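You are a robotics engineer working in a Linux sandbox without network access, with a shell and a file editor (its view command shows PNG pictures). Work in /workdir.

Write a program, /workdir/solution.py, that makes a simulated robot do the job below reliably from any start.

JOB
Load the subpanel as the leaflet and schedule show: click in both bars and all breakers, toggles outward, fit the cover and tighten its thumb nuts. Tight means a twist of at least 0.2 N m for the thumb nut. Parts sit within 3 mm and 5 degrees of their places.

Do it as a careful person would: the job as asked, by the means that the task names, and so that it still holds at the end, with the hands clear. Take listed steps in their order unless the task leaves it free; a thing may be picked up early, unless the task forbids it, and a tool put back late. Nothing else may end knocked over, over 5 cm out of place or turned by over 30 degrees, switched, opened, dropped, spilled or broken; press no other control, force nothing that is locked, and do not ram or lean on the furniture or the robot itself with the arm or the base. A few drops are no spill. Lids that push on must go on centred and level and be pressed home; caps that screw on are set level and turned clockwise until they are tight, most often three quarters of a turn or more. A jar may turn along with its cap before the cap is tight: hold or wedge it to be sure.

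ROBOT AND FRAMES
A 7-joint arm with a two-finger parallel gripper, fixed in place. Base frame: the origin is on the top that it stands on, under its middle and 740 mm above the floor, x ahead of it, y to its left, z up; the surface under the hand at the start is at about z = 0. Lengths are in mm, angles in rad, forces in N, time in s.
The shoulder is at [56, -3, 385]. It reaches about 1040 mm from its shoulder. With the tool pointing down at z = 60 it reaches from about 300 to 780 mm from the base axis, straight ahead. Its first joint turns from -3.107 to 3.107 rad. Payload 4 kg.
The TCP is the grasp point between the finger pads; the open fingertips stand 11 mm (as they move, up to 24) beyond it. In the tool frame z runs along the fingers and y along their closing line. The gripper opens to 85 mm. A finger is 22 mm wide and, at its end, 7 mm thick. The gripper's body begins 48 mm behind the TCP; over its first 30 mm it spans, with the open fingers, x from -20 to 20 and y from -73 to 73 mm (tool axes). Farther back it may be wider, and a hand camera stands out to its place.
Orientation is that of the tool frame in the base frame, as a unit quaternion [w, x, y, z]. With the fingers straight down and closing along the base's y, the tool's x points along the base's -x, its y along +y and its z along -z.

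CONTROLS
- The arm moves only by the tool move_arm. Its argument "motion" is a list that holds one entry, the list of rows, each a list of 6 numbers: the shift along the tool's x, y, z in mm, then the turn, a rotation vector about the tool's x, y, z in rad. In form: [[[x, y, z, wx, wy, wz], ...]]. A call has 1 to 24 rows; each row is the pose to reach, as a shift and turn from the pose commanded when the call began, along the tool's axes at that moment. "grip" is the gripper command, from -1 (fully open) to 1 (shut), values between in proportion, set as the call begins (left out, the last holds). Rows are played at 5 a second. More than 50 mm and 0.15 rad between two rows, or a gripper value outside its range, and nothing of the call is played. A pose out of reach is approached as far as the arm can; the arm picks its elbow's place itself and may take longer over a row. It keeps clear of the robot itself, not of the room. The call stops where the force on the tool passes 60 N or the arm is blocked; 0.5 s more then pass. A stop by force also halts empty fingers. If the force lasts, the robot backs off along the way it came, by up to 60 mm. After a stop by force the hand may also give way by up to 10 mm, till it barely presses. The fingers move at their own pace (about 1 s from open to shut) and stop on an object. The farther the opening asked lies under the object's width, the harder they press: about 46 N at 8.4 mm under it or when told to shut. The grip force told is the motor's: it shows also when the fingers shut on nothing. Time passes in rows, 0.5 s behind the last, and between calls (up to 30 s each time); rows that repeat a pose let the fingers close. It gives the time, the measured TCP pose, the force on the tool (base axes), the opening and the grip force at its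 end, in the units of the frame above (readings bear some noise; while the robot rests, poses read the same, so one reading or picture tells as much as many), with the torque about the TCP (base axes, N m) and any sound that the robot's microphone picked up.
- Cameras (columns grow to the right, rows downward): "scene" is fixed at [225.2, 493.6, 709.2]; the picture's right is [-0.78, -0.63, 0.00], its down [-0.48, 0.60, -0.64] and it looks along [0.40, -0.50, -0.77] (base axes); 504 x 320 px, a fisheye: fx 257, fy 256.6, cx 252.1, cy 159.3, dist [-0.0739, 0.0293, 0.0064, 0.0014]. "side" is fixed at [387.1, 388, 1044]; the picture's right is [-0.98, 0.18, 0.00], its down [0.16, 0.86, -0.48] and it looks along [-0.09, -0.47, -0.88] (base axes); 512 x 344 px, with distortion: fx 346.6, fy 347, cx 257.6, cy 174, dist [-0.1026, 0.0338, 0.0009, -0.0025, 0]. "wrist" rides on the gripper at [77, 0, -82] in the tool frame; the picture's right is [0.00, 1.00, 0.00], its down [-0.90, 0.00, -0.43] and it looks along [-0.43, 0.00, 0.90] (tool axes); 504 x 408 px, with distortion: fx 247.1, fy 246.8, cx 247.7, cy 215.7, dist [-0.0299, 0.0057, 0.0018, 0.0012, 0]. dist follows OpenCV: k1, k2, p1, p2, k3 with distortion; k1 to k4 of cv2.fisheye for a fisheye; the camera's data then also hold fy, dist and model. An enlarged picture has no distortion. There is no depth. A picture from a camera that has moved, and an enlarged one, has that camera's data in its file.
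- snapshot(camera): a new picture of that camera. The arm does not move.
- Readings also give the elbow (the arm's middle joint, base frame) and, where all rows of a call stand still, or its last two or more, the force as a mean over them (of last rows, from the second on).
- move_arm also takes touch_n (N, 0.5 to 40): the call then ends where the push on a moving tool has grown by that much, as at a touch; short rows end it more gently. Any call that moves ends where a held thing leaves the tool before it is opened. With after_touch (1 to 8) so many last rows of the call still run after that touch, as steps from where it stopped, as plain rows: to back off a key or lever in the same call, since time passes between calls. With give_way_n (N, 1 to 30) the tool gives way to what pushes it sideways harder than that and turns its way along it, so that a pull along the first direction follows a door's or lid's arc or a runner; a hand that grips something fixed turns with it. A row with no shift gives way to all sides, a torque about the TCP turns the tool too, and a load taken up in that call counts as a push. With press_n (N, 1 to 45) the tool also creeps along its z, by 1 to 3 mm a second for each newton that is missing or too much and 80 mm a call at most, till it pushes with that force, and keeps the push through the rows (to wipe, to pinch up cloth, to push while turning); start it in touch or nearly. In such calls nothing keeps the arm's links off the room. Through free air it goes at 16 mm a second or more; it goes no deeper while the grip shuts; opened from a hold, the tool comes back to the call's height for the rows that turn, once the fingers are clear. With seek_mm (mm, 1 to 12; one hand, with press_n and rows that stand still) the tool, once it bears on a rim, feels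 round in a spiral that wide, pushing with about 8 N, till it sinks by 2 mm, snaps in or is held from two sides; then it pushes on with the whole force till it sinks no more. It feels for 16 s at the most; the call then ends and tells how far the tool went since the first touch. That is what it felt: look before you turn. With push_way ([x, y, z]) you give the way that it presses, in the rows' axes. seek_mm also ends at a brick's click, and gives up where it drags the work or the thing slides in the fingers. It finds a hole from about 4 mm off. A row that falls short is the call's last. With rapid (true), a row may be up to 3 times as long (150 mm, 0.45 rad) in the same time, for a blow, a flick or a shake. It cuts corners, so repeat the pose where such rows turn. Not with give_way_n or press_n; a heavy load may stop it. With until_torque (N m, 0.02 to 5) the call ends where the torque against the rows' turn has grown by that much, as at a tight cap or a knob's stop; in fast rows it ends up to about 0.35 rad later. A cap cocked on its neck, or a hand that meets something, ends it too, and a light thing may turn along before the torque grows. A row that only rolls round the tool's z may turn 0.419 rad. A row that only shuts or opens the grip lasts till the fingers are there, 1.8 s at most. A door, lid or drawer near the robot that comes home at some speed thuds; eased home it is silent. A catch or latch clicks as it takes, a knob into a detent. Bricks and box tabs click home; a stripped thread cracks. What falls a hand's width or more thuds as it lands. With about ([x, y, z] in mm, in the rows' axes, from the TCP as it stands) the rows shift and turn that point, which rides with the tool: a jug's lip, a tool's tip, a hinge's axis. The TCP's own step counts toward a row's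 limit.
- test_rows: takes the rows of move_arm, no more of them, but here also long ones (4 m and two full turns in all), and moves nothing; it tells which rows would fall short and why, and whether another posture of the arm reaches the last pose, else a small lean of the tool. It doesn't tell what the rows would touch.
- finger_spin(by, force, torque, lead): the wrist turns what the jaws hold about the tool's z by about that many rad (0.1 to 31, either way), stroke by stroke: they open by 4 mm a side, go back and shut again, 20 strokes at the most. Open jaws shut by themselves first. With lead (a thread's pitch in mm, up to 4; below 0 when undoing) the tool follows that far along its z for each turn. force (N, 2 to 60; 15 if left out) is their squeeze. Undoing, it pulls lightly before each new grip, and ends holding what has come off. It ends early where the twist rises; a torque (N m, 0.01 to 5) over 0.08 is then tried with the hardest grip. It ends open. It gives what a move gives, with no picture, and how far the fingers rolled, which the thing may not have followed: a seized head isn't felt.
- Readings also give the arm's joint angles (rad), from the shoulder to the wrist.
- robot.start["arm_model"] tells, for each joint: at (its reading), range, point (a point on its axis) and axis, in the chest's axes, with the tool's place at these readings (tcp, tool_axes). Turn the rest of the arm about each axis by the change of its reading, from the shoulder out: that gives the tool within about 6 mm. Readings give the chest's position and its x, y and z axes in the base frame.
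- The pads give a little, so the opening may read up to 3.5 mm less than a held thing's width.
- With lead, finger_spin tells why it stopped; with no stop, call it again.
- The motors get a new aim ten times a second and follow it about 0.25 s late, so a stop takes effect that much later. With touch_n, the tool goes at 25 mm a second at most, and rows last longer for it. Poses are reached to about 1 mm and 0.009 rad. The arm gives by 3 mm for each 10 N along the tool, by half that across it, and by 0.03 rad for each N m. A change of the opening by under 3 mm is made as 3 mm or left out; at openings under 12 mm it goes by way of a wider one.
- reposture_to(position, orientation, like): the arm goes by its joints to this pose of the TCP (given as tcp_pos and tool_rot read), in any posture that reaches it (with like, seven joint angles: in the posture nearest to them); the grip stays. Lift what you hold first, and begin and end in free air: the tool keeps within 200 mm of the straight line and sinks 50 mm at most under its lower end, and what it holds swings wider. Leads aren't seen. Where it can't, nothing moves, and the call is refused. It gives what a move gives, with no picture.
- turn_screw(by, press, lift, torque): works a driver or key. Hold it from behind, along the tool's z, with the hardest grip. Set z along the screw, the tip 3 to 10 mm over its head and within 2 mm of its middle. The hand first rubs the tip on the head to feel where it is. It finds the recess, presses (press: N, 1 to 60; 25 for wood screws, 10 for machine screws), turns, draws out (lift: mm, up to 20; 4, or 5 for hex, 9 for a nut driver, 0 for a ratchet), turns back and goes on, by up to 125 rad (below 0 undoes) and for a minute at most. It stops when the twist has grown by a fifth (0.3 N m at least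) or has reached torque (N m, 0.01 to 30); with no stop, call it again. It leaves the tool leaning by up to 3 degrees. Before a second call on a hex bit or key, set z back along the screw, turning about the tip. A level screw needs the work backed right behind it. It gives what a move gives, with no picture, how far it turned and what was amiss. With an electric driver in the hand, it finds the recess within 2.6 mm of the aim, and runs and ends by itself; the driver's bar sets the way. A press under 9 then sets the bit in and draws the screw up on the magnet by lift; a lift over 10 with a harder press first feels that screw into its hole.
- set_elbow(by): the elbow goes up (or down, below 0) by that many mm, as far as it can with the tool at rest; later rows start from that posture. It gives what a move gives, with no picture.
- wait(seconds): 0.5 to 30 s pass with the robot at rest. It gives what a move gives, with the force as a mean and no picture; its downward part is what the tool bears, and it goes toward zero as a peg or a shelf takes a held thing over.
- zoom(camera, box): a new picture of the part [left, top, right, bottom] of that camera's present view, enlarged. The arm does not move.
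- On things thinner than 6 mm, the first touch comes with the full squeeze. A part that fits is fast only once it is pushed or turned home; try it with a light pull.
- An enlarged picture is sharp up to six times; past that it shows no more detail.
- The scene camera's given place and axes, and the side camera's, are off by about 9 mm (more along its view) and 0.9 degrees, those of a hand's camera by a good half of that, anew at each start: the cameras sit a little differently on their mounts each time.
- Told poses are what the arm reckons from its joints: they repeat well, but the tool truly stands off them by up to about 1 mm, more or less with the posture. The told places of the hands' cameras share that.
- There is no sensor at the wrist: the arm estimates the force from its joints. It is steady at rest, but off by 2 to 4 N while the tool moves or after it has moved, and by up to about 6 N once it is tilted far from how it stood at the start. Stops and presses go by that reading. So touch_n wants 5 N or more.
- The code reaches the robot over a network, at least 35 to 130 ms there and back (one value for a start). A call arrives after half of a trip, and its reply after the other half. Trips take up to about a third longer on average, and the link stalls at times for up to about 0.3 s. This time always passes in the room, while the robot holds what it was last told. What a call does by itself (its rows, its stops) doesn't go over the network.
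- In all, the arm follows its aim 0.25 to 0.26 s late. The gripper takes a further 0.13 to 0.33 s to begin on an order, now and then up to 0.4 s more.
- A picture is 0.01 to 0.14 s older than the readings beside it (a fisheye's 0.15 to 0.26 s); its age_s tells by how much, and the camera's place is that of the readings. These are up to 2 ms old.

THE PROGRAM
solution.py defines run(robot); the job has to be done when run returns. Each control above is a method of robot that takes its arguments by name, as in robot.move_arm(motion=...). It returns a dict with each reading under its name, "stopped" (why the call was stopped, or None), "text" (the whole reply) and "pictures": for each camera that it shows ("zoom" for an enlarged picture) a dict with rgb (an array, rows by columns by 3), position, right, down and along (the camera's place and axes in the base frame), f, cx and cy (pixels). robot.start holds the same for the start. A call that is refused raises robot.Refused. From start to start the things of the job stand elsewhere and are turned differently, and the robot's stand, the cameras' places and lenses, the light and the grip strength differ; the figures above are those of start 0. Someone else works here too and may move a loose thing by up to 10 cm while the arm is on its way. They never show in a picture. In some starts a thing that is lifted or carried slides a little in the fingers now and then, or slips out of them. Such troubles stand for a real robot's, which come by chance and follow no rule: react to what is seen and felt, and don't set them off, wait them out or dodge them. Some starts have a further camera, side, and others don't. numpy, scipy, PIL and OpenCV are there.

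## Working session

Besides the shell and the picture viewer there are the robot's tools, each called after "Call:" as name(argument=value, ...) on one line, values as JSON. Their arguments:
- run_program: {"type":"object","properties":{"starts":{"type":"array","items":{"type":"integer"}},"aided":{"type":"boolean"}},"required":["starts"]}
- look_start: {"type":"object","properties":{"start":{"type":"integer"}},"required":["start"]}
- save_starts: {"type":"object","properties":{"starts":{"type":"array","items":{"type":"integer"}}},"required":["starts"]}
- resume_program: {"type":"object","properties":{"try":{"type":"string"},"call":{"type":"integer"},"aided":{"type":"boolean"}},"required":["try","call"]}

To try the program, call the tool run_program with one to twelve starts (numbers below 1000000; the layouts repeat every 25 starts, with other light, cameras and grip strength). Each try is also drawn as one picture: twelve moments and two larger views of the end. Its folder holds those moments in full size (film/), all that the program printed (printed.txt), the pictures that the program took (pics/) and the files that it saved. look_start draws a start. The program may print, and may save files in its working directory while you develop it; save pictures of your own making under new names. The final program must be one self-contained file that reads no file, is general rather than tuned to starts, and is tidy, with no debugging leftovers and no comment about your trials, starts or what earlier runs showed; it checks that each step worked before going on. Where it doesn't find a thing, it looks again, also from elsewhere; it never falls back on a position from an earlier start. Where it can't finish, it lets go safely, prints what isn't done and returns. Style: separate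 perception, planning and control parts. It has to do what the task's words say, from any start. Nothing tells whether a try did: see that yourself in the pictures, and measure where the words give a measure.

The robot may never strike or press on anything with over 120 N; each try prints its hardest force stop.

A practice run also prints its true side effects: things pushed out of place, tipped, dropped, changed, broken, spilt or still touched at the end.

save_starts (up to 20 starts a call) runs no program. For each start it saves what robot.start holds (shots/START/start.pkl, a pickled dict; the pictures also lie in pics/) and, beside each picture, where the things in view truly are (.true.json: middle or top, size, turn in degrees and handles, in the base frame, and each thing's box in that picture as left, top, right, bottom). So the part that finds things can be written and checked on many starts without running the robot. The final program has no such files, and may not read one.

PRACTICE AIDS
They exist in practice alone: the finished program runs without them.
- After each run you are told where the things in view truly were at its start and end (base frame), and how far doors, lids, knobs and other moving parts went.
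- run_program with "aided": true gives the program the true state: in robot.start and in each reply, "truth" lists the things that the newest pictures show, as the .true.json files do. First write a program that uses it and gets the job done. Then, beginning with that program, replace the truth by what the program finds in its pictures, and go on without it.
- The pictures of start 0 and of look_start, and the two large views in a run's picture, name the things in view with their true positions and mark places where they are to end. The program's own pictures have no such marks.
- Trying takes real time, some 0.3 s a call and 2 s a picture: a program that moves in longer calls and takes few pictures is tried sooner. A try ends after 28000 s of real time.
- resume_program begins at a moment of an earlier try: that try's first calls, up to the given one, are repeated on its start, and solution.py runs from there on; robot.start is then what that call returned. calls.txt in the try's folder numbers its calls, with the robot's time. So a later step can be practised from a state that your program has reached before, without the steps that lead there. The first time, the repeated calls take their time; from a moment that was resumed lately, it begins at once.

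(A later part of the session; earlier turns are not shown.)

```bash
cd /workdir; cat src/e_plan.py src/f_control.py
```

```text
# ======================================================================================
# Planning: the arm's reach and its routes
# ======================================================================================

SHOULDER = np.array([60.0, 0.0, 384.8])
UPPER_ARM, FOREARM, WRIST = 420.8, 314.3, 309.5
NEAREST, FARTHEST = 251.0, 720.0        # the wrist's centre from the shoulder
LEAST_LEAN = 0.17                       # of the upper arm, in rad: more upright, the elbow wanders off
DOWN = turn(Y, 180) @ turn(Z, 180)      # fingers down, camera ahead
TABLE = box(2000, 2000, (-50, -1))


class Setback(Exception):
    """A step can't be done, or didn't work, as things stand."""


class Missing(Setback):
    """A part is nowhere to be seen."""


class Posture:
    """How the arm stands, with its elbow up, for each of many poses of the tool."""

    def __init__(self, tools):
        tools = np.reshape(tools, (-1, 4, 4))
        self.wrist = tools[:, :3, 3] - WRIST * tools[:, :3, 2]
        arm = self.wrist - SHOULDER
        self.span = np.linalg.norm(arm, axis=1)
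        self.swing = np.arctan2(arm[:, 1], arm[:, 0])
        bend = np.arccos(np.clip((self.span ** 2 - UPPER_ARM ** 2 - FOREARM ** 2) / (2 * UPPER_ARM * FOREARM), -1, 1))
        self.lean = (np.arccos(arm[:, 2] / self.span)
                     - np.arctan2(FOREARM * np.sin(bend), UPPER_ARM + FOREARM * np.cos(bend)))
        forearm = Rotation.from_euler('ZY', np.column_stack([self.swing, self.lean + bend])).as_matrix()
        self.elbow = self.wrist - FOREARM * forearm[:, :, 2]
        m = forearm.transpose(0, 2, 1) @ tools[:, :3, :3] * [-1, -1, 1]
        self.flex = np.arccos(np.clip(m[:, 2, 2], -1, 1))
        self.tuck = m[:, 0, 2]      # how far the hand bends inward; bent outward, the wrist is apt to flip over
        self.roll = -np.arctan2(m[:, 1, 0] - m[:, 0, 1], m[:, 0, 0] + m[:, 1, 1])
        self.wring = -np.arctan2(m[:, 1, 2], self.tuck) * np.minimum(1, self.flex / 0.4)

    @property
    def room(self):
        """How far the arm is from the nearest of its limits, in steps of 3 mm or 0.02 rad."""
        angles = [self.lean - LEAST_LEAN, 2.6 - abs(self.swing), 1.9 - self.flex, self.tuck + 0.1 * self.flex ** 2,
                  2.8 - abs(self.roll), 2.8 - abs(self.roll - self.wring)]
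        return np.minimum(np.min(angles, axis=0) / 0.02, np.minimum(self.span - NEAREST, FARTHEST - self.span) / 3)

    def strain(self, reserve=0.0):
        """Grows toward the joints' ends; infinite where less room is left than the reserve."""
        excess = np.maximum([abs(self.roll - self.wring) - 1.5, abs(self.wring) - 0.6, NEAREST + 15 - self.span,
                             self.span - FARTHEST + 40, 0.35 - self.lean, 0.2 - self.tuck], 0)
        return np.where(self.room > reserve, [0.33, 0.5, 2e-3, 3e-4, 10, 10] @ excess ** 2, np.inf)

    def forearm_gap(self, obstacles):
        points = np.linspace(self.wrist, self.elbow, 5).reshape(-1, 3)
        tall = obstacles[obstacles.middle[:, 2] + np.linalg.norm(obstacles.half, axis=1) > 150]
        return tall.distance(points).min(0, initial=1e3).reshape(5, -1).min(0) - 50


def within_reach(tools):
    """The tool's poses, each moved outward or inward just as far as the arm needs."""
    arm = tools[:, :3, 3] - WRIST * tools[:, :3, 2] - SHOULDER
    out = np.linalg.norm(arm[:, :2], axis=1)
    least, most = (np.sqrt(np.maximum(span ** 2 - arm[:, 2] ** 2, 0)) for span in (NEAREST, FARTHEST))
    drop = arm[:, 2] - UPPER_ARM * np.cos(LEAST_LEAN)
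    least = np.maximum(least, UPPER_ARM * np.sin(LEAST_LEAN) + np.sqrt(np.maximum(FOREARM ** 2 - drop ** 2, 0)))
    tools = tools.copy()
    tools[:, :2, 3] += unit(arm[:, :2]) * (np.clip(out, np.maximum(least, 150), most) - out)[:, None]
    return tools


def coordinates(tool):
    """A pose as swing, distance and height of the wrist, tilt against the upright, and roll."""
    wrist = tool[:3, 3] - WRIST * tool[:3, 2] - SHOULDER
    swing = np.arctan2(wrist[1], wrist[0])
    local = twist(-swing * Z) @ tool
    tilt = unit(np.cross(-Z, local[:3, 2])) * np.arccos(np.clip(-local[2, 2], -1, 1))
    roll = np.radians(bearing((twist(-tilt) @ local)[:3, 0]))
    return np.r_[swing, apply(twist(-swing * Z), tool[:3, 3] - SHOULDER), tilt[:2], roll]


def sweep(start, end, count):
    """Poses from one set of coordinates to another, both included."""
    steps = np.linspace(start, end, count)
    swing = Rotation.from_rotvec(np.outer(steps[:, 0], Z))
    tilt = Rotation.from_rotvec(np.pad(steps[:, 4:6], ((0, 0), (0, 1))))
    tools = np.tile(SAME, (count, 1, 1))
    tools[:, :3, :3] = (swing * tilt * Rotation.from_rotvec(np.outer(steps[:, 6], Z))).as_matrix() @ DOWN[:3, :3]
    tools[:, :3, 3] = swing.apply(steps[:, 1:4]) + SHOULDER
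    return tools


def travel(start, end):
    """About how far the hand goes between coordinates, with turns counted as ways too."""
    change = (end - start) * [450, 1, 1, 1, 330, 330, 200]
    return np.linalg.norm(change, axis=-1)


def plan_route(start, goal, body, obstacles):
    """Poses that take the hand, whose solid is `body`, clear of everything; and its gap at each."""
    obstacles = obstacles + TABLE
    ends = np.array([start, goal])
    end_gaps, start_room = np.minimum(body.gaps(ends, obstacles), 20) - 1.5, Posture(start).room[0]

    def leg(a, b):
        wanted = sweep(a, b, int(travel(a, b) / 9) + 2)
        tools = within_reach(wanted)
        offsets = np.linalg.norm(tools[:, None, :3, 3] - ends[:, :3, 3], axis=2)
        tools[offsets.min(1) < 1] = wanted[offsets.min(1) < 1]
        posture, gaps = Posture(tools), body.gaps(tools, obstacles, 40)
        needed = np.minimum((end_gaps + 0.2 * np.maximum(offsets - 10, 0)).min(1), 20)
        reached = (posture.room > np.minimum(start_room - 3 + offsets[:, 0] / 40, -1.5)) | (offsets[:, 0] < 25)
        return (tools, gaps) if (reached & (gaps >= needed) & (posture.forearm_gap(obstacles) > 10)).all() else None

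    nodes = [coordinates(start), coordinates(goal)]
    for tool in (start, goal):
        offsets = [height * Z for height in (30, 70, 120, 190, 280)] + [-80 * tool[:3, 2], -160 * tool[:3, 2]]
        offsets += [110 * heading(angle) + height * Z for angle in range(0, 360, 60) for height in (20, 90)]
        stops = [coordinates(via) for via in within_reach(np.array([shift(offset) @ tool for offset in offsets]))]
        nodes += stops + [stop * [1, 1, 1, 1, 0, 0, 1] for stop in stops[1:5]] + [stops[4] * [1, 1, 1, 1, 0, 0, 0]]
    nodes = np.array(nodes)
    lengths = travel(nodes[:, None], nodes[None]) + 25
    stuck = [k for k in range(2, len(nodes)) if leg(nodes[k], nodes[k]) is None]
    lengths[stuck], lengths[:, stuck] = np.inf, np.inf
    legs = {}
    for _ in range(400):
        costs, before = dijkstra(lengths, indices=1, return_predecessors=True)
        if np.isinf(costs[0]):
            break
        node, route = 0, []
        while node != 1:
            pair = node, before[node]
            if pair not in legs:
                legs[pair] = leg(nodes[node], nodes[before[node]])
            if legs[pair] is None:
                lengths[pair] = lengths[pair[::-1]] = np.inf
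                break
            route.append(legs[pair])
            node = before[node]
        else:
            return route
    raise Setback('no clear route')


def camera_poses(target, toward_eye, distance):
    """Poses of the tool that show the target from that side, in the picture's part beyond the fingers."""
    ahead = frame(target + distance * toward_eye, X, -toward_eye)
    return np.array([ahead @ turn(Z, roll) @ turn(X, -8) @ inverse(CAMERA_ON_TOOL) for roll in range(0, 360, 20)])


def lookouts(targets, sides, distance, start, opening, obstacles, blockers=Boxes(), roll=None):
    """Poses of the tool for a picture of these points, best first; `sides` are (way to the eye, drawback)."""
    middle, options = targets.mean(0), []
    for toward_eye, drawback in sides:
        tools = camera_poses(middle, toward_eye, distance)
        posture = Posture(tools)
        cost = drawback + posture.strain() + 4 * blockers.hide(targets, middle + distance * toward_eye).mean()
        cost += (travel(coordinates(start), np.array([coordinates(tool) for tool in tools])) / 800 if roll is None
                 else 3 * abs(posture.roll - roll))
        cost[np.minimum(hand(opening).gaps(tools, obstacles + TABLE), posture.forearm_gap(obstacles)) < 25] = np.inf
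        options.append((cost.min(), tools[cost.argmin()]))
    return [tool for cost, tool in sorted(options, key=lambda option: option[0]) if np.isfinite(cost)]


def overlook(swing, distance=480):
    """A pose high over everything, from which the camera sees the worktop on that side."""
    return shift(SHOULDER * X + distance * heading(swing) + 400 * Z) @ turn(Z, swing) @ turn(Y, -12) @ DOWN


def slanted(degrees, toward):
    return np.cos(np.radians(degrees)) * Z + np.sin(np.radians(degrees)) * unit(toward)


def facing(normal):
    """Sides from which to look at a face."""
    return [(slanted(slant, heading(bearing(normal) + aside)), abs(slant - 50) / 40 + abs(aside) / 40)
            for slant in (30, 40, 50, 60) for aside in (-40, -20, 0, 20, 40)] if abs(normal[2]) < 0.5 else FROM_ABOVE


FROM_ABOVE = [(Z, 0.0)] + [(slanted(slant, heading(angle)), slant / 40) for slant in (18, 36) for angle in range(0, 360, 45)]


# ======================================================================================
# Planning: grips, and setting a part down on the way to turn it over
# ======================================================================================

APPROACH = 35.0     # the hand comes to a grip, and leaves it, along the fingers over this distance


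def grip_costs(poses, grips, obstacles, in_panel=False, leeway=0.0, hover=20.0):
    """How awkward each grip is on the part at each pose; infinite where it can't be taken.
    A grip that is already taken gets some leeway, since it is never quite as planned."""
    poses = np.reshape(poses, (-1, 4, 4))
    if not len(poses):
        return np.zeros((0, len(grips)))
    tools = poses[:, None] @ np.array([grip.pose for grip in grips])
    backed = tools @ shift(-APPROACH * Z)
    room = np.minimum(Posture(backed).room, Posture(shift(hover * Z) @ tools).room)
    costs = np.where(room > -0.5 - leeway / 1.5, Posture(tools).strain(1 - leeway), np.inf).reshape(len(poses), -1)
    costs += np.array([grip.drawback for grip in grips]) + (5 if in_panel else 1.2) * (1 + tools[..., 2, 2])
    costs[tools[..., 2, 2] > (-0.7 if in_panel else 0.05) + 0.02 * leeway] = np.inf
    obstacles = obstacles + TABLE
    for width in {grip.width for grip in grips}:
        mine = np.array([grip.width == width for grip in grips])
        opening = grips[mine.argmax()].opening(in_panel)
        for body, where in ((fingers(int(width)), tools), (hand(opening), tools), (hand(opening), backed)):
            chosen = np.isfinite(costs) & mine
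            if chosen.any():
                gaps = body.gaps(where[chosen], obstacles, 12)
                costs[chosen] += np.where(gaps > (1 if in_panel else 2) - leeway, (12 - gaps) / 30, np.inf)
    chosen = np.isfinite(costs)
    if chosen.any():
        costs[chosen] += np.where(Posture(tools[chosen]).forearm_gap(obstacles) > 15, 0, np.inf)
    return costs


def free_spots(scene, part, count=5):
    """Roomy spots on the table, within easy reach and not far out of the part's way."""
    grid = np.array([(x, y, 0) for x in range(-520, 521, 20) for y in range(-280, 341, 20)])
    spots = apply(scene.panel, grid)
    room = scene.solids(without=part).distance(spots + 10 * Z).min(0)
    out = np.linalg.norm(spots[:, :2] - SHOULDER[:2], axis=1)
    detour = sum(np.linalg.norm(spots - point, axis=1) for point in (part.middle, scene.panel[:3, 3]))
    cost = detour / 400 + np.maximum(abs(out - 450) - 60, 0) / 50 + np.maximum(130 - room, 0) / 30
    cost[(room < 62) | (abs(np.arctan2(spots[:, 1], spots[:, 0] - SHOULDER[0])) > 2.1)] = np.inf
    chosen = []
    while len(chosen) < count and np.isfinite(cost.min()):
        chosen.append((spots[cost.argmin()], cost.min()))
        cost[np.linalg.norm(spots - chosen[-1][0], axis=1) < 90] = np.inf
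    return chosen


class Transfer:
    """The cheapest chain of grips and stops on the table that takes a part to its place, or,
    with no place, just out of the way."""
    STOP = 2.0

    def __init__(self, scene, part, place):
        self.model, self.obstacles = part.model, scene.solids(without=part)
        self.goals = [scene.panel @ place.pose @ turn(Z, yaw) for yaw in part.model.yaws] if place else []
        stops = [(shift(spot) @ turn(Z, yaw) @ rest, cost / 3) for spot, cost in free_spots(scene, part)
                 for rest in part.model.rests(part.model.parked) for yaw in range(0, 360, 30)]
        stops = [(pose, cost) for pose, cost in stops if part.model.shape.body.gaps(pose, self.obstacles)[0] > 10]
        self.poses = np.array(self.goals + [pose for pose, _ in stops])
        self.costs = self.costs_at_targets(self.model.grips)
        toll = np.array([0.0] * len(self.goals) + [self.STOP + cost for _, cost in stops])
        self.remaining = np.where(toll > 0, np.inf, 0) if place else toll
        for _ in range(4):
            self.once_held = (self.costs + self.remaining[:, None]).min(0)
            if place:
                self.remaining = np.where(toll > 0, toll + (self.costs + self.once_held).min(1), 0)

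    def costs_at_targets(self, grips, leeway=0.0):
        unfit = [0 if grip.firm else np.inf for grip in grips]
        return np.vstack([grip_costs(self.goals, grips, self.obstacles, True, leeway, self.model.hover) + unfit,
                          grip_costs(self.poses[len(self.goals):], grips, self.obstacles, False, leeway)])

    def grips(self, pose):
        """The grips that can be taken on the part at this pose, best first."""
        costs = grip_costs(pose, self.model.grips, self.obstacles)[0] + self.once_held
        return [self.model.grips[k] for k in np.argsort(costs) if np.isfinite(costs[k])]

    def targets(self, held):
        """Where to take the part, which is held like this, best first, and whether that is its place."""
        costs = self.costs_at_targets([held], leeway=1.5)[:, 0] + self.remaining
        return [(self.poses[k], k < len(self.goals)) for k in np.argsort(costs) if np.isfinite(costs[k])]


def longest_stroke(nut, grip, obstacles):
    """The yaw of the grip on the nut from which it can be turned farthest clockwise, and how far."""
    yaws = np.arange(360, -360, -10)
    tools = np.array([nut @ turn(Z, yaw) @ grip.pose for yaw in yaws])
    posture, best, run = Posture(tools), (0, 0), 0
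    free = (posture.room > 0) & (hand(grip.opening()).gaps(tools, obstacles) > 1.5) & (posture.forearm_gap(obstacles) > 15)
    for k in range(1, len(yaws)):
        run = run + 10 if free[k - 1] and free[k] else 0
        best = max(best, (run, yaws[k] + run))
    return best[::-1]


def plan_strokes(nut, obstacles):
    """The grip at which each stroke on a nut begins, and the stroke's length in degrees."""
    options = [(grip, *longest_stroke(nut, grip, obstacles)) for grip in tilted_grips(25, 3.5, range(0, 41, 5), [0])]
    grip, yaw, length = max(options, key=lambda option: min(option[2], 290) / (1 + 2 * option[0].drawback))
    if length < 60:
        raise Setback('there is no room to turn the nut')
    return Grip(turn(Z, yaw) @ grip.pose, grip.width), min(length, 290)


def stroke(nut, grip, start, end):
    """The poses that turn a nut from one clockwise angle to another and follow its thread."""
    angles = np.linspace(start, end, int(abs(end - start) / 8) + 2)
    return [nut @ shift(-angle / 360 * Z) @ turn(Z, -angle) @ grip.pose for angle in angles[1:]]


# ======================================================================================
# Control: the arm, its fingers and its camera
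# ======================================================================================

class Slipped(Setback):
    """The part has left the fingers."""


def spaced(tools, steps):
    """Rows along a path of poses, `steps` mm apart; a turn counts by how far it swings the wrist."""
    tools = np.asarray(tools)
    moves = np.linalg.norm(np.diff(tools[:, :3, 3], axis=0), axis=1)
    turns = np.linalg.norm(rotvec(inverse(tools[:-1]) @ tools[1:]), axis=1)
    progress = np.r_[0, np.cumsum(np.maximum(moves, 330 * turns) / steps + 1e-6)]
    marks = np.interp(np.linspace(0, progress[-1], int(progress[-1]) + 2)[1:], progress, np.arange(len(tools)))
    return [blend(tools[int(mark)], tools[int(np.ceil(mark))], mark % 1) for mark in marks]


class Arm:
    """Moves the tool and keeps the latest readings. `aim` is the pose last commanded."""
    STIFFNESS = np.array([6.0, 6.0, 2.9])       # N for each mm that the arm gives, along the tool's axes

    def __init__(self, robot):
        self.robot, self.mount = robot, SAME
        self.held = None                    # the grip on the part in hand
        self.snaps, self.pops = 0, 0        # how often a part was heard to go home, and to come loose
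        self.read(robot.start)
        self.aim, self.camera_offsets = self.tool, []
        self.lens = self.view(robot.start['pictures']['wrist'])

    def read(self, reply):
        self.tool = shift(reply['tcp_pos'])
        self.tool[:3, :3] = Rotation.from_quat(np.roll(reply['tool_rot'], -1)).as_matrix()
        self.force, self.torque = np.array(reply['ft_force']), np.array(reply['torque'])
        self.opening, self.joints, self.elbow = reply['opening'], np.array(reply['joint angles']), reply['elbow']
        heard = reply['text'].partition('heard')[2]
        self.snaps += heard.count('snap') + heard.count('click')
        self.pops += heard.count('pop')

    def view(self, picture):
        """A picture as a view, with the camera's told place brought in line with the tool's."""
        told = frame(picture['position'], np.array(picture['right']), picture['along'])
        self.camera_offsets.append(told[:3, 3] - (self.tool @ CAMERA_ON_TOOL)[:3, 3])
        return View(picture, shift(-np.median(self.camera_offsets, axis=0)) @ told, self.opening, self.mount)

    def look(self, points=None, margin=12.0):
        """A picture of the hand camera: the whole view, or enlarged round some points."""
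        if points is None:
            return self.view(self.robot.snapshot(camera='wrist')['pictures']['wrist'])
        self.lens.told = self.tool @ CAMERA_ON_TOOL
        self.lens.remount(self.mount)
        size, pixels = self.lens.size, self.lens.project(points)
        low, high = np.clip(pixels.min(0), 0, size), np.clip(pixels.max(0), 0, size)
        half = size / 2 * np.clip(((high - low + 2 * margin / self.lens.grain(points.mean(0))) / size).max(), 0.17, 0.95)
        middle = np.clip((low + high) / 2, half, size - half)
        return self.view(self.robot.zoom(camera='wrist', box=np.r_[middle - half, middle + half].tolist())['pictures']['zoom'])

    def play(self, tools, **options):
        """Takes the tool through these poses, one row each. Tells why it stopped early, if it did."""
        tools = np.array(tools)
        while len(tools):
            steps = inverse(self.aim) @ tools[:24]
            rows = np.hstack([steps[:, :3, 3], rotvec(steps)])
            rows = rows[np.cumsum(np.linalg.norm(rows[:, 3:], axis=1) > 2.65) <= 1]
            reply = self.robot.move_arm(motion=[rows.tolist()], **options)
            self.read(reply)
            self.aim, tools = tools[len(rows) - 1], tools[len(rows):]
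            distance, angle = difference(self.aim, self.tool)
            if reply['stopped'] or distance > 2.5 or angle > 1.5:
                self.aim = self.tool
            elif abs(self.force).max() < 8:
                self.aim = blend(self.aim, self.tool, 0.25)
            if self.held and reply['stopped'] and not options:
                self.read(self.robot.wait(seconds=0.5))
            if self.held and self.opening < self.held.width - 6:
                raise Slipped('it slipped out of the fingers')
            if reply['stopped'] or 'out of reach' in reply['text']:
                return reply['stopped'] or 'out of reach'
        return None

    def follow(self, route):
        """Goes along a planned route, more slowly where there is little room, and keeps the elbow up."""
        rows, last = [], self.aim
        for tools, gaps in route:
            rows += spaced([last, *tools[1:]], np.clip(1.2 * np.minimum(gaps[1:], gaps[:-1]), 12, 45))
            last = rows[-1]
            rows += [last] * int(gaps[-1] < 40)
        for piece in np.array_split(rows, len(rows) // 24 + 1):
            stop = self.play(piece)
            if stop:
                raise Setback(f'the arm was held up on its way: {stop}')
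            if Posture(self.tool).elbow[0, 2] - self.elbow[2] > 10:
                self.read(self.robot.set_elbow(by=300))

    def slide(self, goal, step=15.0, **options):
        """Goes straight to a pose."""
        return self.play(spaced([self.aim, goal], step), **options)

    def settle(self, goal, tolerance=0.45):
        """Goes straight to a pose nearby, and works off what the arm falls short."""
        self.slide(goal)
        force = self.force
        for _ in range(3):
            distance, angle = difference(goal, self.tool)
            if max(distance, 1.3 * angle) < tolerance or distance > 4 or np.linalg.norm(self.force - force) > 2.5:
                break
            self.slide(self.aim @ inverse(self.tool) @ goal)

    def touch(self, goal, force=8.0):
        """Goes gently toward a pose; returns how far short of it something stopped the tool."""
        self.slide(goal, 3.0, touch_n=force)
        return difference(goal, self.tool)[0]

    def press(self, force, **options):
        """Pushes straight down with this force."""
        self.play([self.aim] * 5, press_n=force, push_way=(-self.aim[2, :3]).tolist(), **options)

    def ease(self, weight=0.0):
        """Takes back what the arm has given under a push, so that it rests without strain."""
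        for _ in range(4):
            force = self.force + weight * Z
            if np.linalg.norm(force) < 6:
                break
            self.slide(self.aim @ shift(force @ self.tool[:3, :3] / self.STIFFNESS))
        self.aim = self.tool

    def set_fingers(self, opening):
        self.held = None
        if abs(opening - self.opening) > 2:
            self.play([self.aim], grip=float(1 - 2 * opening / FULL_OPENING))

    def back_off(self, distance=APPROACH):
        self.slide(self.aim @ shift(-distance * Z))
```

```bash
cd /workdir; cat src/g_job.py
```

```text
# ======================================================================================
# Control: looking round
# ======================================================================================

class Scout:
    """Takes the hand clear of everything from pose to pose, and the camera to what must be seen."""
    TALL = STAND + box(2000, 2000, (0, 325))        # nothing on the worktop is higher
    BEHIND = box(670, (180, 540), (0, 320))         # where the boards stand, in the panel's frame

    def __init__(self, arm):
        self.arm, self.scene, self.part = arm, None, None       # `part` is the one in hand
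        self.unseen = Boxes()                                   # room to keep out of for now
        self.failed = []                                        # poses of the tool at which a grip did not work

    def obstacles(self):
        return self.scene.solids(without=self.part) + self.unseen

    def route(self, goal, obstacles=None):
        body = hand(int(round(self.arm.opening)))
        if self.arm.held:
            body += self.part.model.shape.body.at(inverse(self.arm.held.pose))
        return plan_route(self.arm.tool, goal, body, self.obstacles() if obstacles is None else obstacles)

    def go(self, goal, obstacles=None):
        self.arm.follow(self.route(goal, obstacles))

    def go_to_first(self, goals, obstacles=None):
        """Takes the hand to the first of these poses that it can get to, and tells which that is."""
        for k, goal in enumerate(goals[:10]):
            try:
                route = self.route(goal, obstacles)
            except Setback:
                continue
            self.arm.follow(route)
            return k
        raise Setback('the hand cannot get there')

    def go_to_see(self, points, distance, sides=FROM_ABOVE, without=None):
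        self.go_to_first(lookouts(points, sides, distance, self.arm.tool, int(round(self.arm.opening)),
                                  self.obstacles(), self.scene.solids(without=without)))

    def survey(self):
        """Finds the panel, the boards and the parts."""
        arm, views = self.arm, []
        arm.slide(shift(max(0, 395 - arm.tool[2, 3]) * Z) @ arm.tool @ twist(arm.joints[6] / 3 * Z), 45)
        for distance in (480, 580):
            for swing in np.linspace(-105, 93, 7)[::-1 if arm.tool[1, 3] > 0 else 1]:
                self.go(overlook(swing, distance), self.TALL)
                views.append(arm.look())
            self.scene = Scene(table_shade(views))
            if any(self.measure_panel(guess, views) for guess in self.scene.panel_guesses(views)[:2]):
                break
        else:
            raise Setback('the panel is not to be seen')
        self.scene.find_boards(views)
        if len(self.scene.boards) < 2:
            self.unseen = self.BEHIND.at(self.scene.panel)
            views += self.tour()
            self.scene.find_boards(views)
            self.unseen = Boxes()
        views += self.tour()
        self.scene.search(views, *self.scene.region(), MODELS)

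    def measure_panel(self, guess, views):
        """Looks at the panel from four sides, which also tells how the camera sits on its mount."""
        arm, corners, close = self.arm, PANEL_HULL.at(guess).corners(), []
        above, low = overlook(bearing(guess[:3, 3] - SHOULDER)), STAND + box(2000, 2000, (0, 150))
        self.go(above, self.TALL)
        for roll in (-2.2, -0.8, 0.8, 2.2):
            self.go_to_first(lookouts(corners, FROM_ABOVE, 370, arm.tool, int(FULL_OPENING), low, roll=roll), low)
            close.append(arm.look(corners))
        self.go(above, low)
        mount, found = max((calibrate(PANEL, guess @ turn(Z, yaw), close) for yaw in (0, 180)),
                           key=lambda result: result[1].score)
        if found.score < 0.4:
            return False
        self.scene.panel, arm.mount = found.pose, mount
        for view in views:
            view.remount(mount)
        return True

    def tour(self, sides=FROM_ABOVE):
        """Pictures that between them show the whole worktop from above."""
        unseen, views = self.scene.ground(), []
        blockers = self.scene.fixtures() + PANEL_HULL.at(self.scene.panel)
        for _ in range(18):
            apart = np.linalg.norm(unseen[:, None] - unseen, axis=2)
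            gain = (apart < 170).sum(1) / (np.linalg.norm(unseen - self.arm.tool[:3, 3], axis=1) + 100)
            if not len(unseen):
                break
            apart = apart[gain.argmax()]
            done = apart < 90
            with suppress(Setback):
                self.go_to_see(unseen[apart < 170], 340, sides)
                views.append(self.arm.look())
                done |= covered(views[-1], unseen, blockers)
            unseen = unseen[~done]
        return views

    def inspect(self, part):
        """Looks closely at a part and round it; returns what lies there now, if anything."""
        corners, middle = part.body.corners(), part.middle
        self.go_to_see(corners, 380 if part.model is PLATE else 260, without=part)
        views = [self.arm.look(), self.arm.look(corners, 25)]
        now = self.update(views, middle)
        if now and now.model in BARS:
            for side in (1, -1):
                if now.screws < 0.8:
                    with suppress(Setback):
                        self.go_to_see(now.body.corners(), 240, facing(side * now.pose[:3, 2]), without=now)
                        views.append(self.arm.look(now.body.corners()))
                        self.scene.track(views[1:])
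        return now

    def update(self, views, spot, reach=130):
        self.scene.track(views)
        self.scene.search(views, spot - reach, spot + reach, MODELS[1:], thorough=True)
        near = [part for part in self.scene.loose if np.linalg.norm((part.middle - spot)[:2]) < 30]
        return max(near, key=lambda part: part.score, default=None)

    def find(self, kind):
        """A loose part of this kind that a close look has just borne out."""
        for attempt in range(3):
            passed = []
            while candidates := [part for part in self.scene.candidates(kind, doubtful=attempt > 0)
                                 if all(np.linalg.norm(part.middle - spot) > 20 for spot in passed)]:
                part = min(candidates, key=lambda each: 6 * each.misfits.get(kind, 1) + self.effort(each))
                passed.append(part.middle)
                part = self.inspect(part)
                if part and part.kind is kind and part.sharp:
                    return part
            views = self.tour([(slanted(25, heading(120 * attempt)), 0.0)] + [(way, 1 + cost) for way, cost in FROM_ABOVE])
            self.scene.track(views)
            self.scene.search(views, *self.scene.region(), MODELS, thorough=attempt > 0)
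        raise Missing(f'no {kind.name} is to be seen')

    def effort(self, part):
        """How hard a part is to take, by the room round it, how well it was seen, and earlier failures."""
        cramped = min(grip_costs(part.pose, part.model.grips, self.scene.solids(without=part)).min(), 5)
        failures = sum(np.linalg.norm(tool[:3, 3] - part.middle) < 50 for tool in self.failed)
        return cramped - 4 * part.score + 2 * failures


# ======================================================================================
# Control: the job
# ======================================================================================

class Job(Scout):
    ATTEMPTS = 8
    NUDGES = [(0, 0), (0, -0.8), (0, 0.8), (0.8, 0), (-0.8, 0), (1.3, -1.3), (-1.3, -1.3), (1.3, 1.3), (-1.3, 1.3)]

    def __init__(self, arm):
        super().__init__(arm)
        self.view = None        # the last picture of the part in hand
        self.nut = None         # where the nut that was set on last will be once it is tight

    def complete(self, place):
        self.fill(place)
        self.reseat()
        if place.kind is THUMB_NUT:
            self.tighten(self.scene.fitted[-1])

    def fill(self, place):
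        """Brings a part of the right kind to its place and makes it fast, with several attempts."""
        for _ in range(self.ATTEMPTS):
            try:
                self.bring(self.find(place.kind), place)
                return
            except Missing:
                raise
            except Setback as setback:
                print(f'{place.kind.name}, {place.where}: {setback}; trying again')
                self.recover(setback)
        raise Setback(f'the {place.kind.name} would not go to its place')

    def bring(self, part, place):
        for _ in range(5):
            transfer = Transfer(self.scene, part, place)
            self.pick_up(part, transfer)
            target, is_place = self.carry(transfer)
            if is_place:
                return self.install(place, target)
            self.set_down(target)
        raise Setback('it could not be turned the right way')

    def pick_up(self, part, transfer):
        grips = transfer.grips(part.pose)
        if not grips:
            raise Setback('there is no room for the fingers')
        grips.sort(key=lambda grip: sum(max(difference(part.pose @ grip.pose, tool)) < 12 for tool in self.failed))
        self.take(part, grips)
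        self.arm.slide(shift(20 * Z) @ self.arm.aim, 10)

    def take(self, part, grips, in_panel=False):
        """Closes the fingers on a part, with the first of these grips that the hand can get to."""
        arm = self.arm
        arm.set_fingers(grips[0].opening(in_panel))
        grip = grips[self.go_to_first([part.pose @ grip.pose @ shift(-APPROACH * Z) for grip in grips])]
        arm.set_fingers(grip.opening(in_panel))
        self.failed.append(part.pose @ grip.pose)
        view = arm.look(part.body.corners())
        found = fit(part.model.shape, part.pose, [view], NEARLY_FLAT, 5, self.scene.solids(without=part))
        if found.score < 0.3:
            raise Setback('it is no longer where it was')
        part.pose = found.pose
        tool = part.pose @ grip.pose
        arm.slide(tool @ shift(-APPROACH * Z))
        if arm.slide(tool, 5.0, touch_n=12) and difference(tool, arm.tool)[0] > 2:
            arm.back_off()
            raise Setback('the fingers met something')
        arm.settle(tool, 0.8)
        arm.set_fingers(0)
        if not -4 < arm.opening - grip.width < 3:
            arm.set_fingers(grip.opening(in_panel))
            arm.back_off()
            raise Setback('the fingers did not close on it as they should')
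        self.failed.pop()
        taken = inverse(part.pose) @ arm.tool
        self.part, arm.held = part, replace(grip, pose=shift(taken[:3, 3] - grip.pose[:3, 3]) @ grip.pose)

    def carry(self, transfer):
        """Takes the part to hover over its next stop; returns that, and whether it is the part's place."""
        for _ in range(4):
            targets = transfer.targets(self.arm.held)
            target, is_place = targets[self.go_to_first(
                [shift((self.part.model.hover if is_place else 25) * Z) @ target @ self.arm.held.pose
                 for target, is_place in targets])]
            if self.check_hold(target):
                return target, is_place
        raise Setback('it keeps sliding in the fingers')

    def check_hold(self, target):
        """Measures how the part lies in the fingers, in a picture that also shows where it is to go.
        Tells whether it has stayed put; if not, this grip no longer serves to fit it."""
        arm, part, shape = self.arm, self.part, self.part.model.shape
        corners = shape.body.corners()
        self.view = arm.look(np.vstack([apply(arm.tool @ inverse(arm.held.pose), corners), apply(target, corners)]), 45)
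        found, slid = fit_in_hand(shape, arm.held, part.pose[2, :3], self.view, self.scene.solids(without=part))
        if found.score < 0.25:
            raise Setback('it cannot be made out in the fingers')
        arm.held.pose = inverse(found.pose) @ self.view.tool
        arm.held.firm &= not slid
        return not slid

    def set_down(self, target):
        tool = target @ self.arm.held.pose
        self.arm.slide(shift(max(self.arm.tool[2, 3] - tool[2, 3], 3) * Z) @ tool)
        self.arm.touch(shift(-5 * Z) @ tool, 8)
        self.part.pose = target
        self.let_go()

    def let_go(self, in_panel=False):
        self.arm.ease()
        self.arm.set_fingers(self.arm.held.opening(in_panel))
        self.part = None
        self.arm.back_off()

    def install(self, place, target):
        arm, part, scene = self.arm, self.part, self.scene
        reference = LOADED if part.model in (PLATE, KNOB) else PANEL
        hiding = solid(part.model.shape.body.at(arm.tool @ inverse(arm.held.pose)),
                       *(each.body for each in scene.fitted if reference is PANEL or each.model not in BREAKERS))
        panel = fit(reference, scene.panel, [self.view], ALMOST_FIXED, 2.5, hiding).pose
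        seen = panel @ inverse(scene.panel) @ target
        if part.model is PLATE:
            self.seat_cover(seen)
        elif part.model is KNOB:
            self.start_nut(seen)
        else:
            self.click_in(seen, panel)
        part.pose = target
        scene.loose.remove(part)
        scene.fitted.append(part)
        scene.move_panel(panel)
        self.let_go(in_panel=True)

    def lower(self, target, clear, home, axes):
        """Lowers the part from `clear` mm above its place, a little aside each time, and yields
        whenever it has come within `home` mm of it."""
        arm, seat = self.arm, target @ self.arm.held.pose
        for nudge in self.NUDGES:
            aside = axes[:3, :2] @ nudge
            arm.settle(shift(aside + clear * Z) @ seat)
            arm.touch(shift(aside - 2 * Z) @ seat)
            if arm.tool[2, 3] - seat[2, 3] < home:
                yield seat
            arm.ease()
            arm.slide(shift((seat[2, 3] + clear - arm.aim[2, 3]) * Z) @ arm.aim)
        arm.slide(shift(self.part.model.hover * Z) @ seat)
        raise Setback('it does not go in')

    def click_in(self, target, panel):
        arm, snaps = self.arm, self.arm.snaps
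        seat = shift(-1.5 * panel[:3, 1] * (self.part.model in BREAKERS)) @ target @ arm.held.pose
        arm.slide(shift(self.part.model.hover * Z) @ seat)
        if arm.slide(shift(9 * Z) @ seat, 5.0, touch_n=10):
            arm.slide(shift(self.part.model.hover * Z) @ seat)
            raise Setback('something is in its way')
        for _ in self.lower(target, 7, 3, panel):
            if self.press_home(snaps):
                return

    def press_home(self, snaps):
        """Presses ever harder until a snap is heard beyond so many; tells whether one was."""
        for force in (32, 45):
            if self.arm.snaps == snaps:
                self.arm.press(force)
        return self.arm.snaps > snaps

    def reseat(self):
        """Presses the fitted parts home again, the nearest first, while one is known to have come loose."""
        arm, here = self.arm, self.arm.tool[:3, 3]
        for part in sorted(self.scene.fitted[:-1], key=lambda each: np.linalg.norm(each.middle - here)):
            if not arm.pops:
                return
            grips = [grip for grip in part.model.grips if grip.firm]
            costs = grip_costs(part.pose, grips, self.scene.solids(without=part), True)[0]
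            self.take(part, [grips[k] for k in np.argsort(costs)], in_panel=True)
            arm.pops -= self.press_home(arm.snaps)
            self.let_go(in_panel=True)
        arm.pops = 0

    def seat_cover(self, target):
        for _ in self.lower(target, 22, 2, target):
            return self.arm.press(12)

    def start_nut(self, target):
        """Sets a nut over the stud's tip, down to where the thread begins."""
        next(self.lower(target, 19, 10, target))
        self.nut = frame((self.arm.tool @ inverse(self.arm.held.pose))[:3, 3] * (X + Y) + target[2, 3] * Z, X, Z)

    def tighten(self, part):
        """Turns the nut down its thread, stroke by stroke, until it is tight."""
        arm, turned = self.arm, 0.0
        grip, length = plan_strokes(self.nut, self.scene.solids(without=part))
        self.go(self.nut @ grip.pose @ shift(-APPROACH * Z))
        while turned < THREAD + 3:
            start = shift(max(THREAD - turned, 0) * Z) @ self.nut
            arm.settle(start @ grip.pose, 0.9)
            arm.set_fingers(0)
            tight = self.twist(start, grip, length, turned > THREAD + 0.3)
            arm.set_fingers(grip.opening())
            if tight:
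                return arm.back_off()
            turned += length / 360
            arm.play(stroke(start, grip, length, 0))
        arm.back_off()
        raise Setback('the nut does not get tight')

    def twist(self, nut, grip, length, overdue):
        """One clockwise stroke, in single steps wherever the nut resists; tells whether it is tight.
        A tight nut stays behind, and its corners force the jaws apart: that takes about 0.5 N m."""
        arm, angle = self.arm, 0.0
        while angle < length - 8 and (overdue or arm.play(stroke(nut, grip, angle, length), until_torque=0.3)):
            angle = max(angle, (10 - bearing((inverse(nut) @ arm.tool @ inverse(grip.pose))[:3, 0])) % 360 - 10)
            narrowest = arm.opening
            for tool in stroke(nut, grip, angle, min(angle + 60, length)):
                arm.play([tool, tool])
                narrowest = min(narrowest, arm.opening)
                if arm.opening > narrowest + 1.1:
                    return True
            angle += 60
        return False

    def recover(self, setback):
        arm, part = self.arm, self.part
        if isinstance(setback, Slipped):
            spot = arm.tool[:3, 3] * (X + Y)
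            arm.set_fingers(FULL_OPENING)
            self.scene.loose.remove(part)
            self.part = None
            self.go_to_see(spot + 60 * CUBE * (X + Y) + 10 * Z, 330)
            self.update([arm.look()], spot, 250)
        elif arm.held:
            transfer = Transfer(self.scene, part, None)
            self.set_down(self.carry(transfer)[0])

    def stand_clear(self):
        self.go(overlook(np.clip(bearing(self.arm.tool[:3, 3] - SHOULDER), -90, 90)))


def run(robot):
    job, todo = Job(Arm(robot)), list(PLACES)
    try:
        job.survey()
        while todo:
            job.complete(todo[0])
            todo.pop(0)
    except Setback as setback:
        print(f'Stopped: {setback}. Not done:', '; '.join(f'{place.kind.name} ({place.where})' for place in todo))
    job.stand_clear()
```

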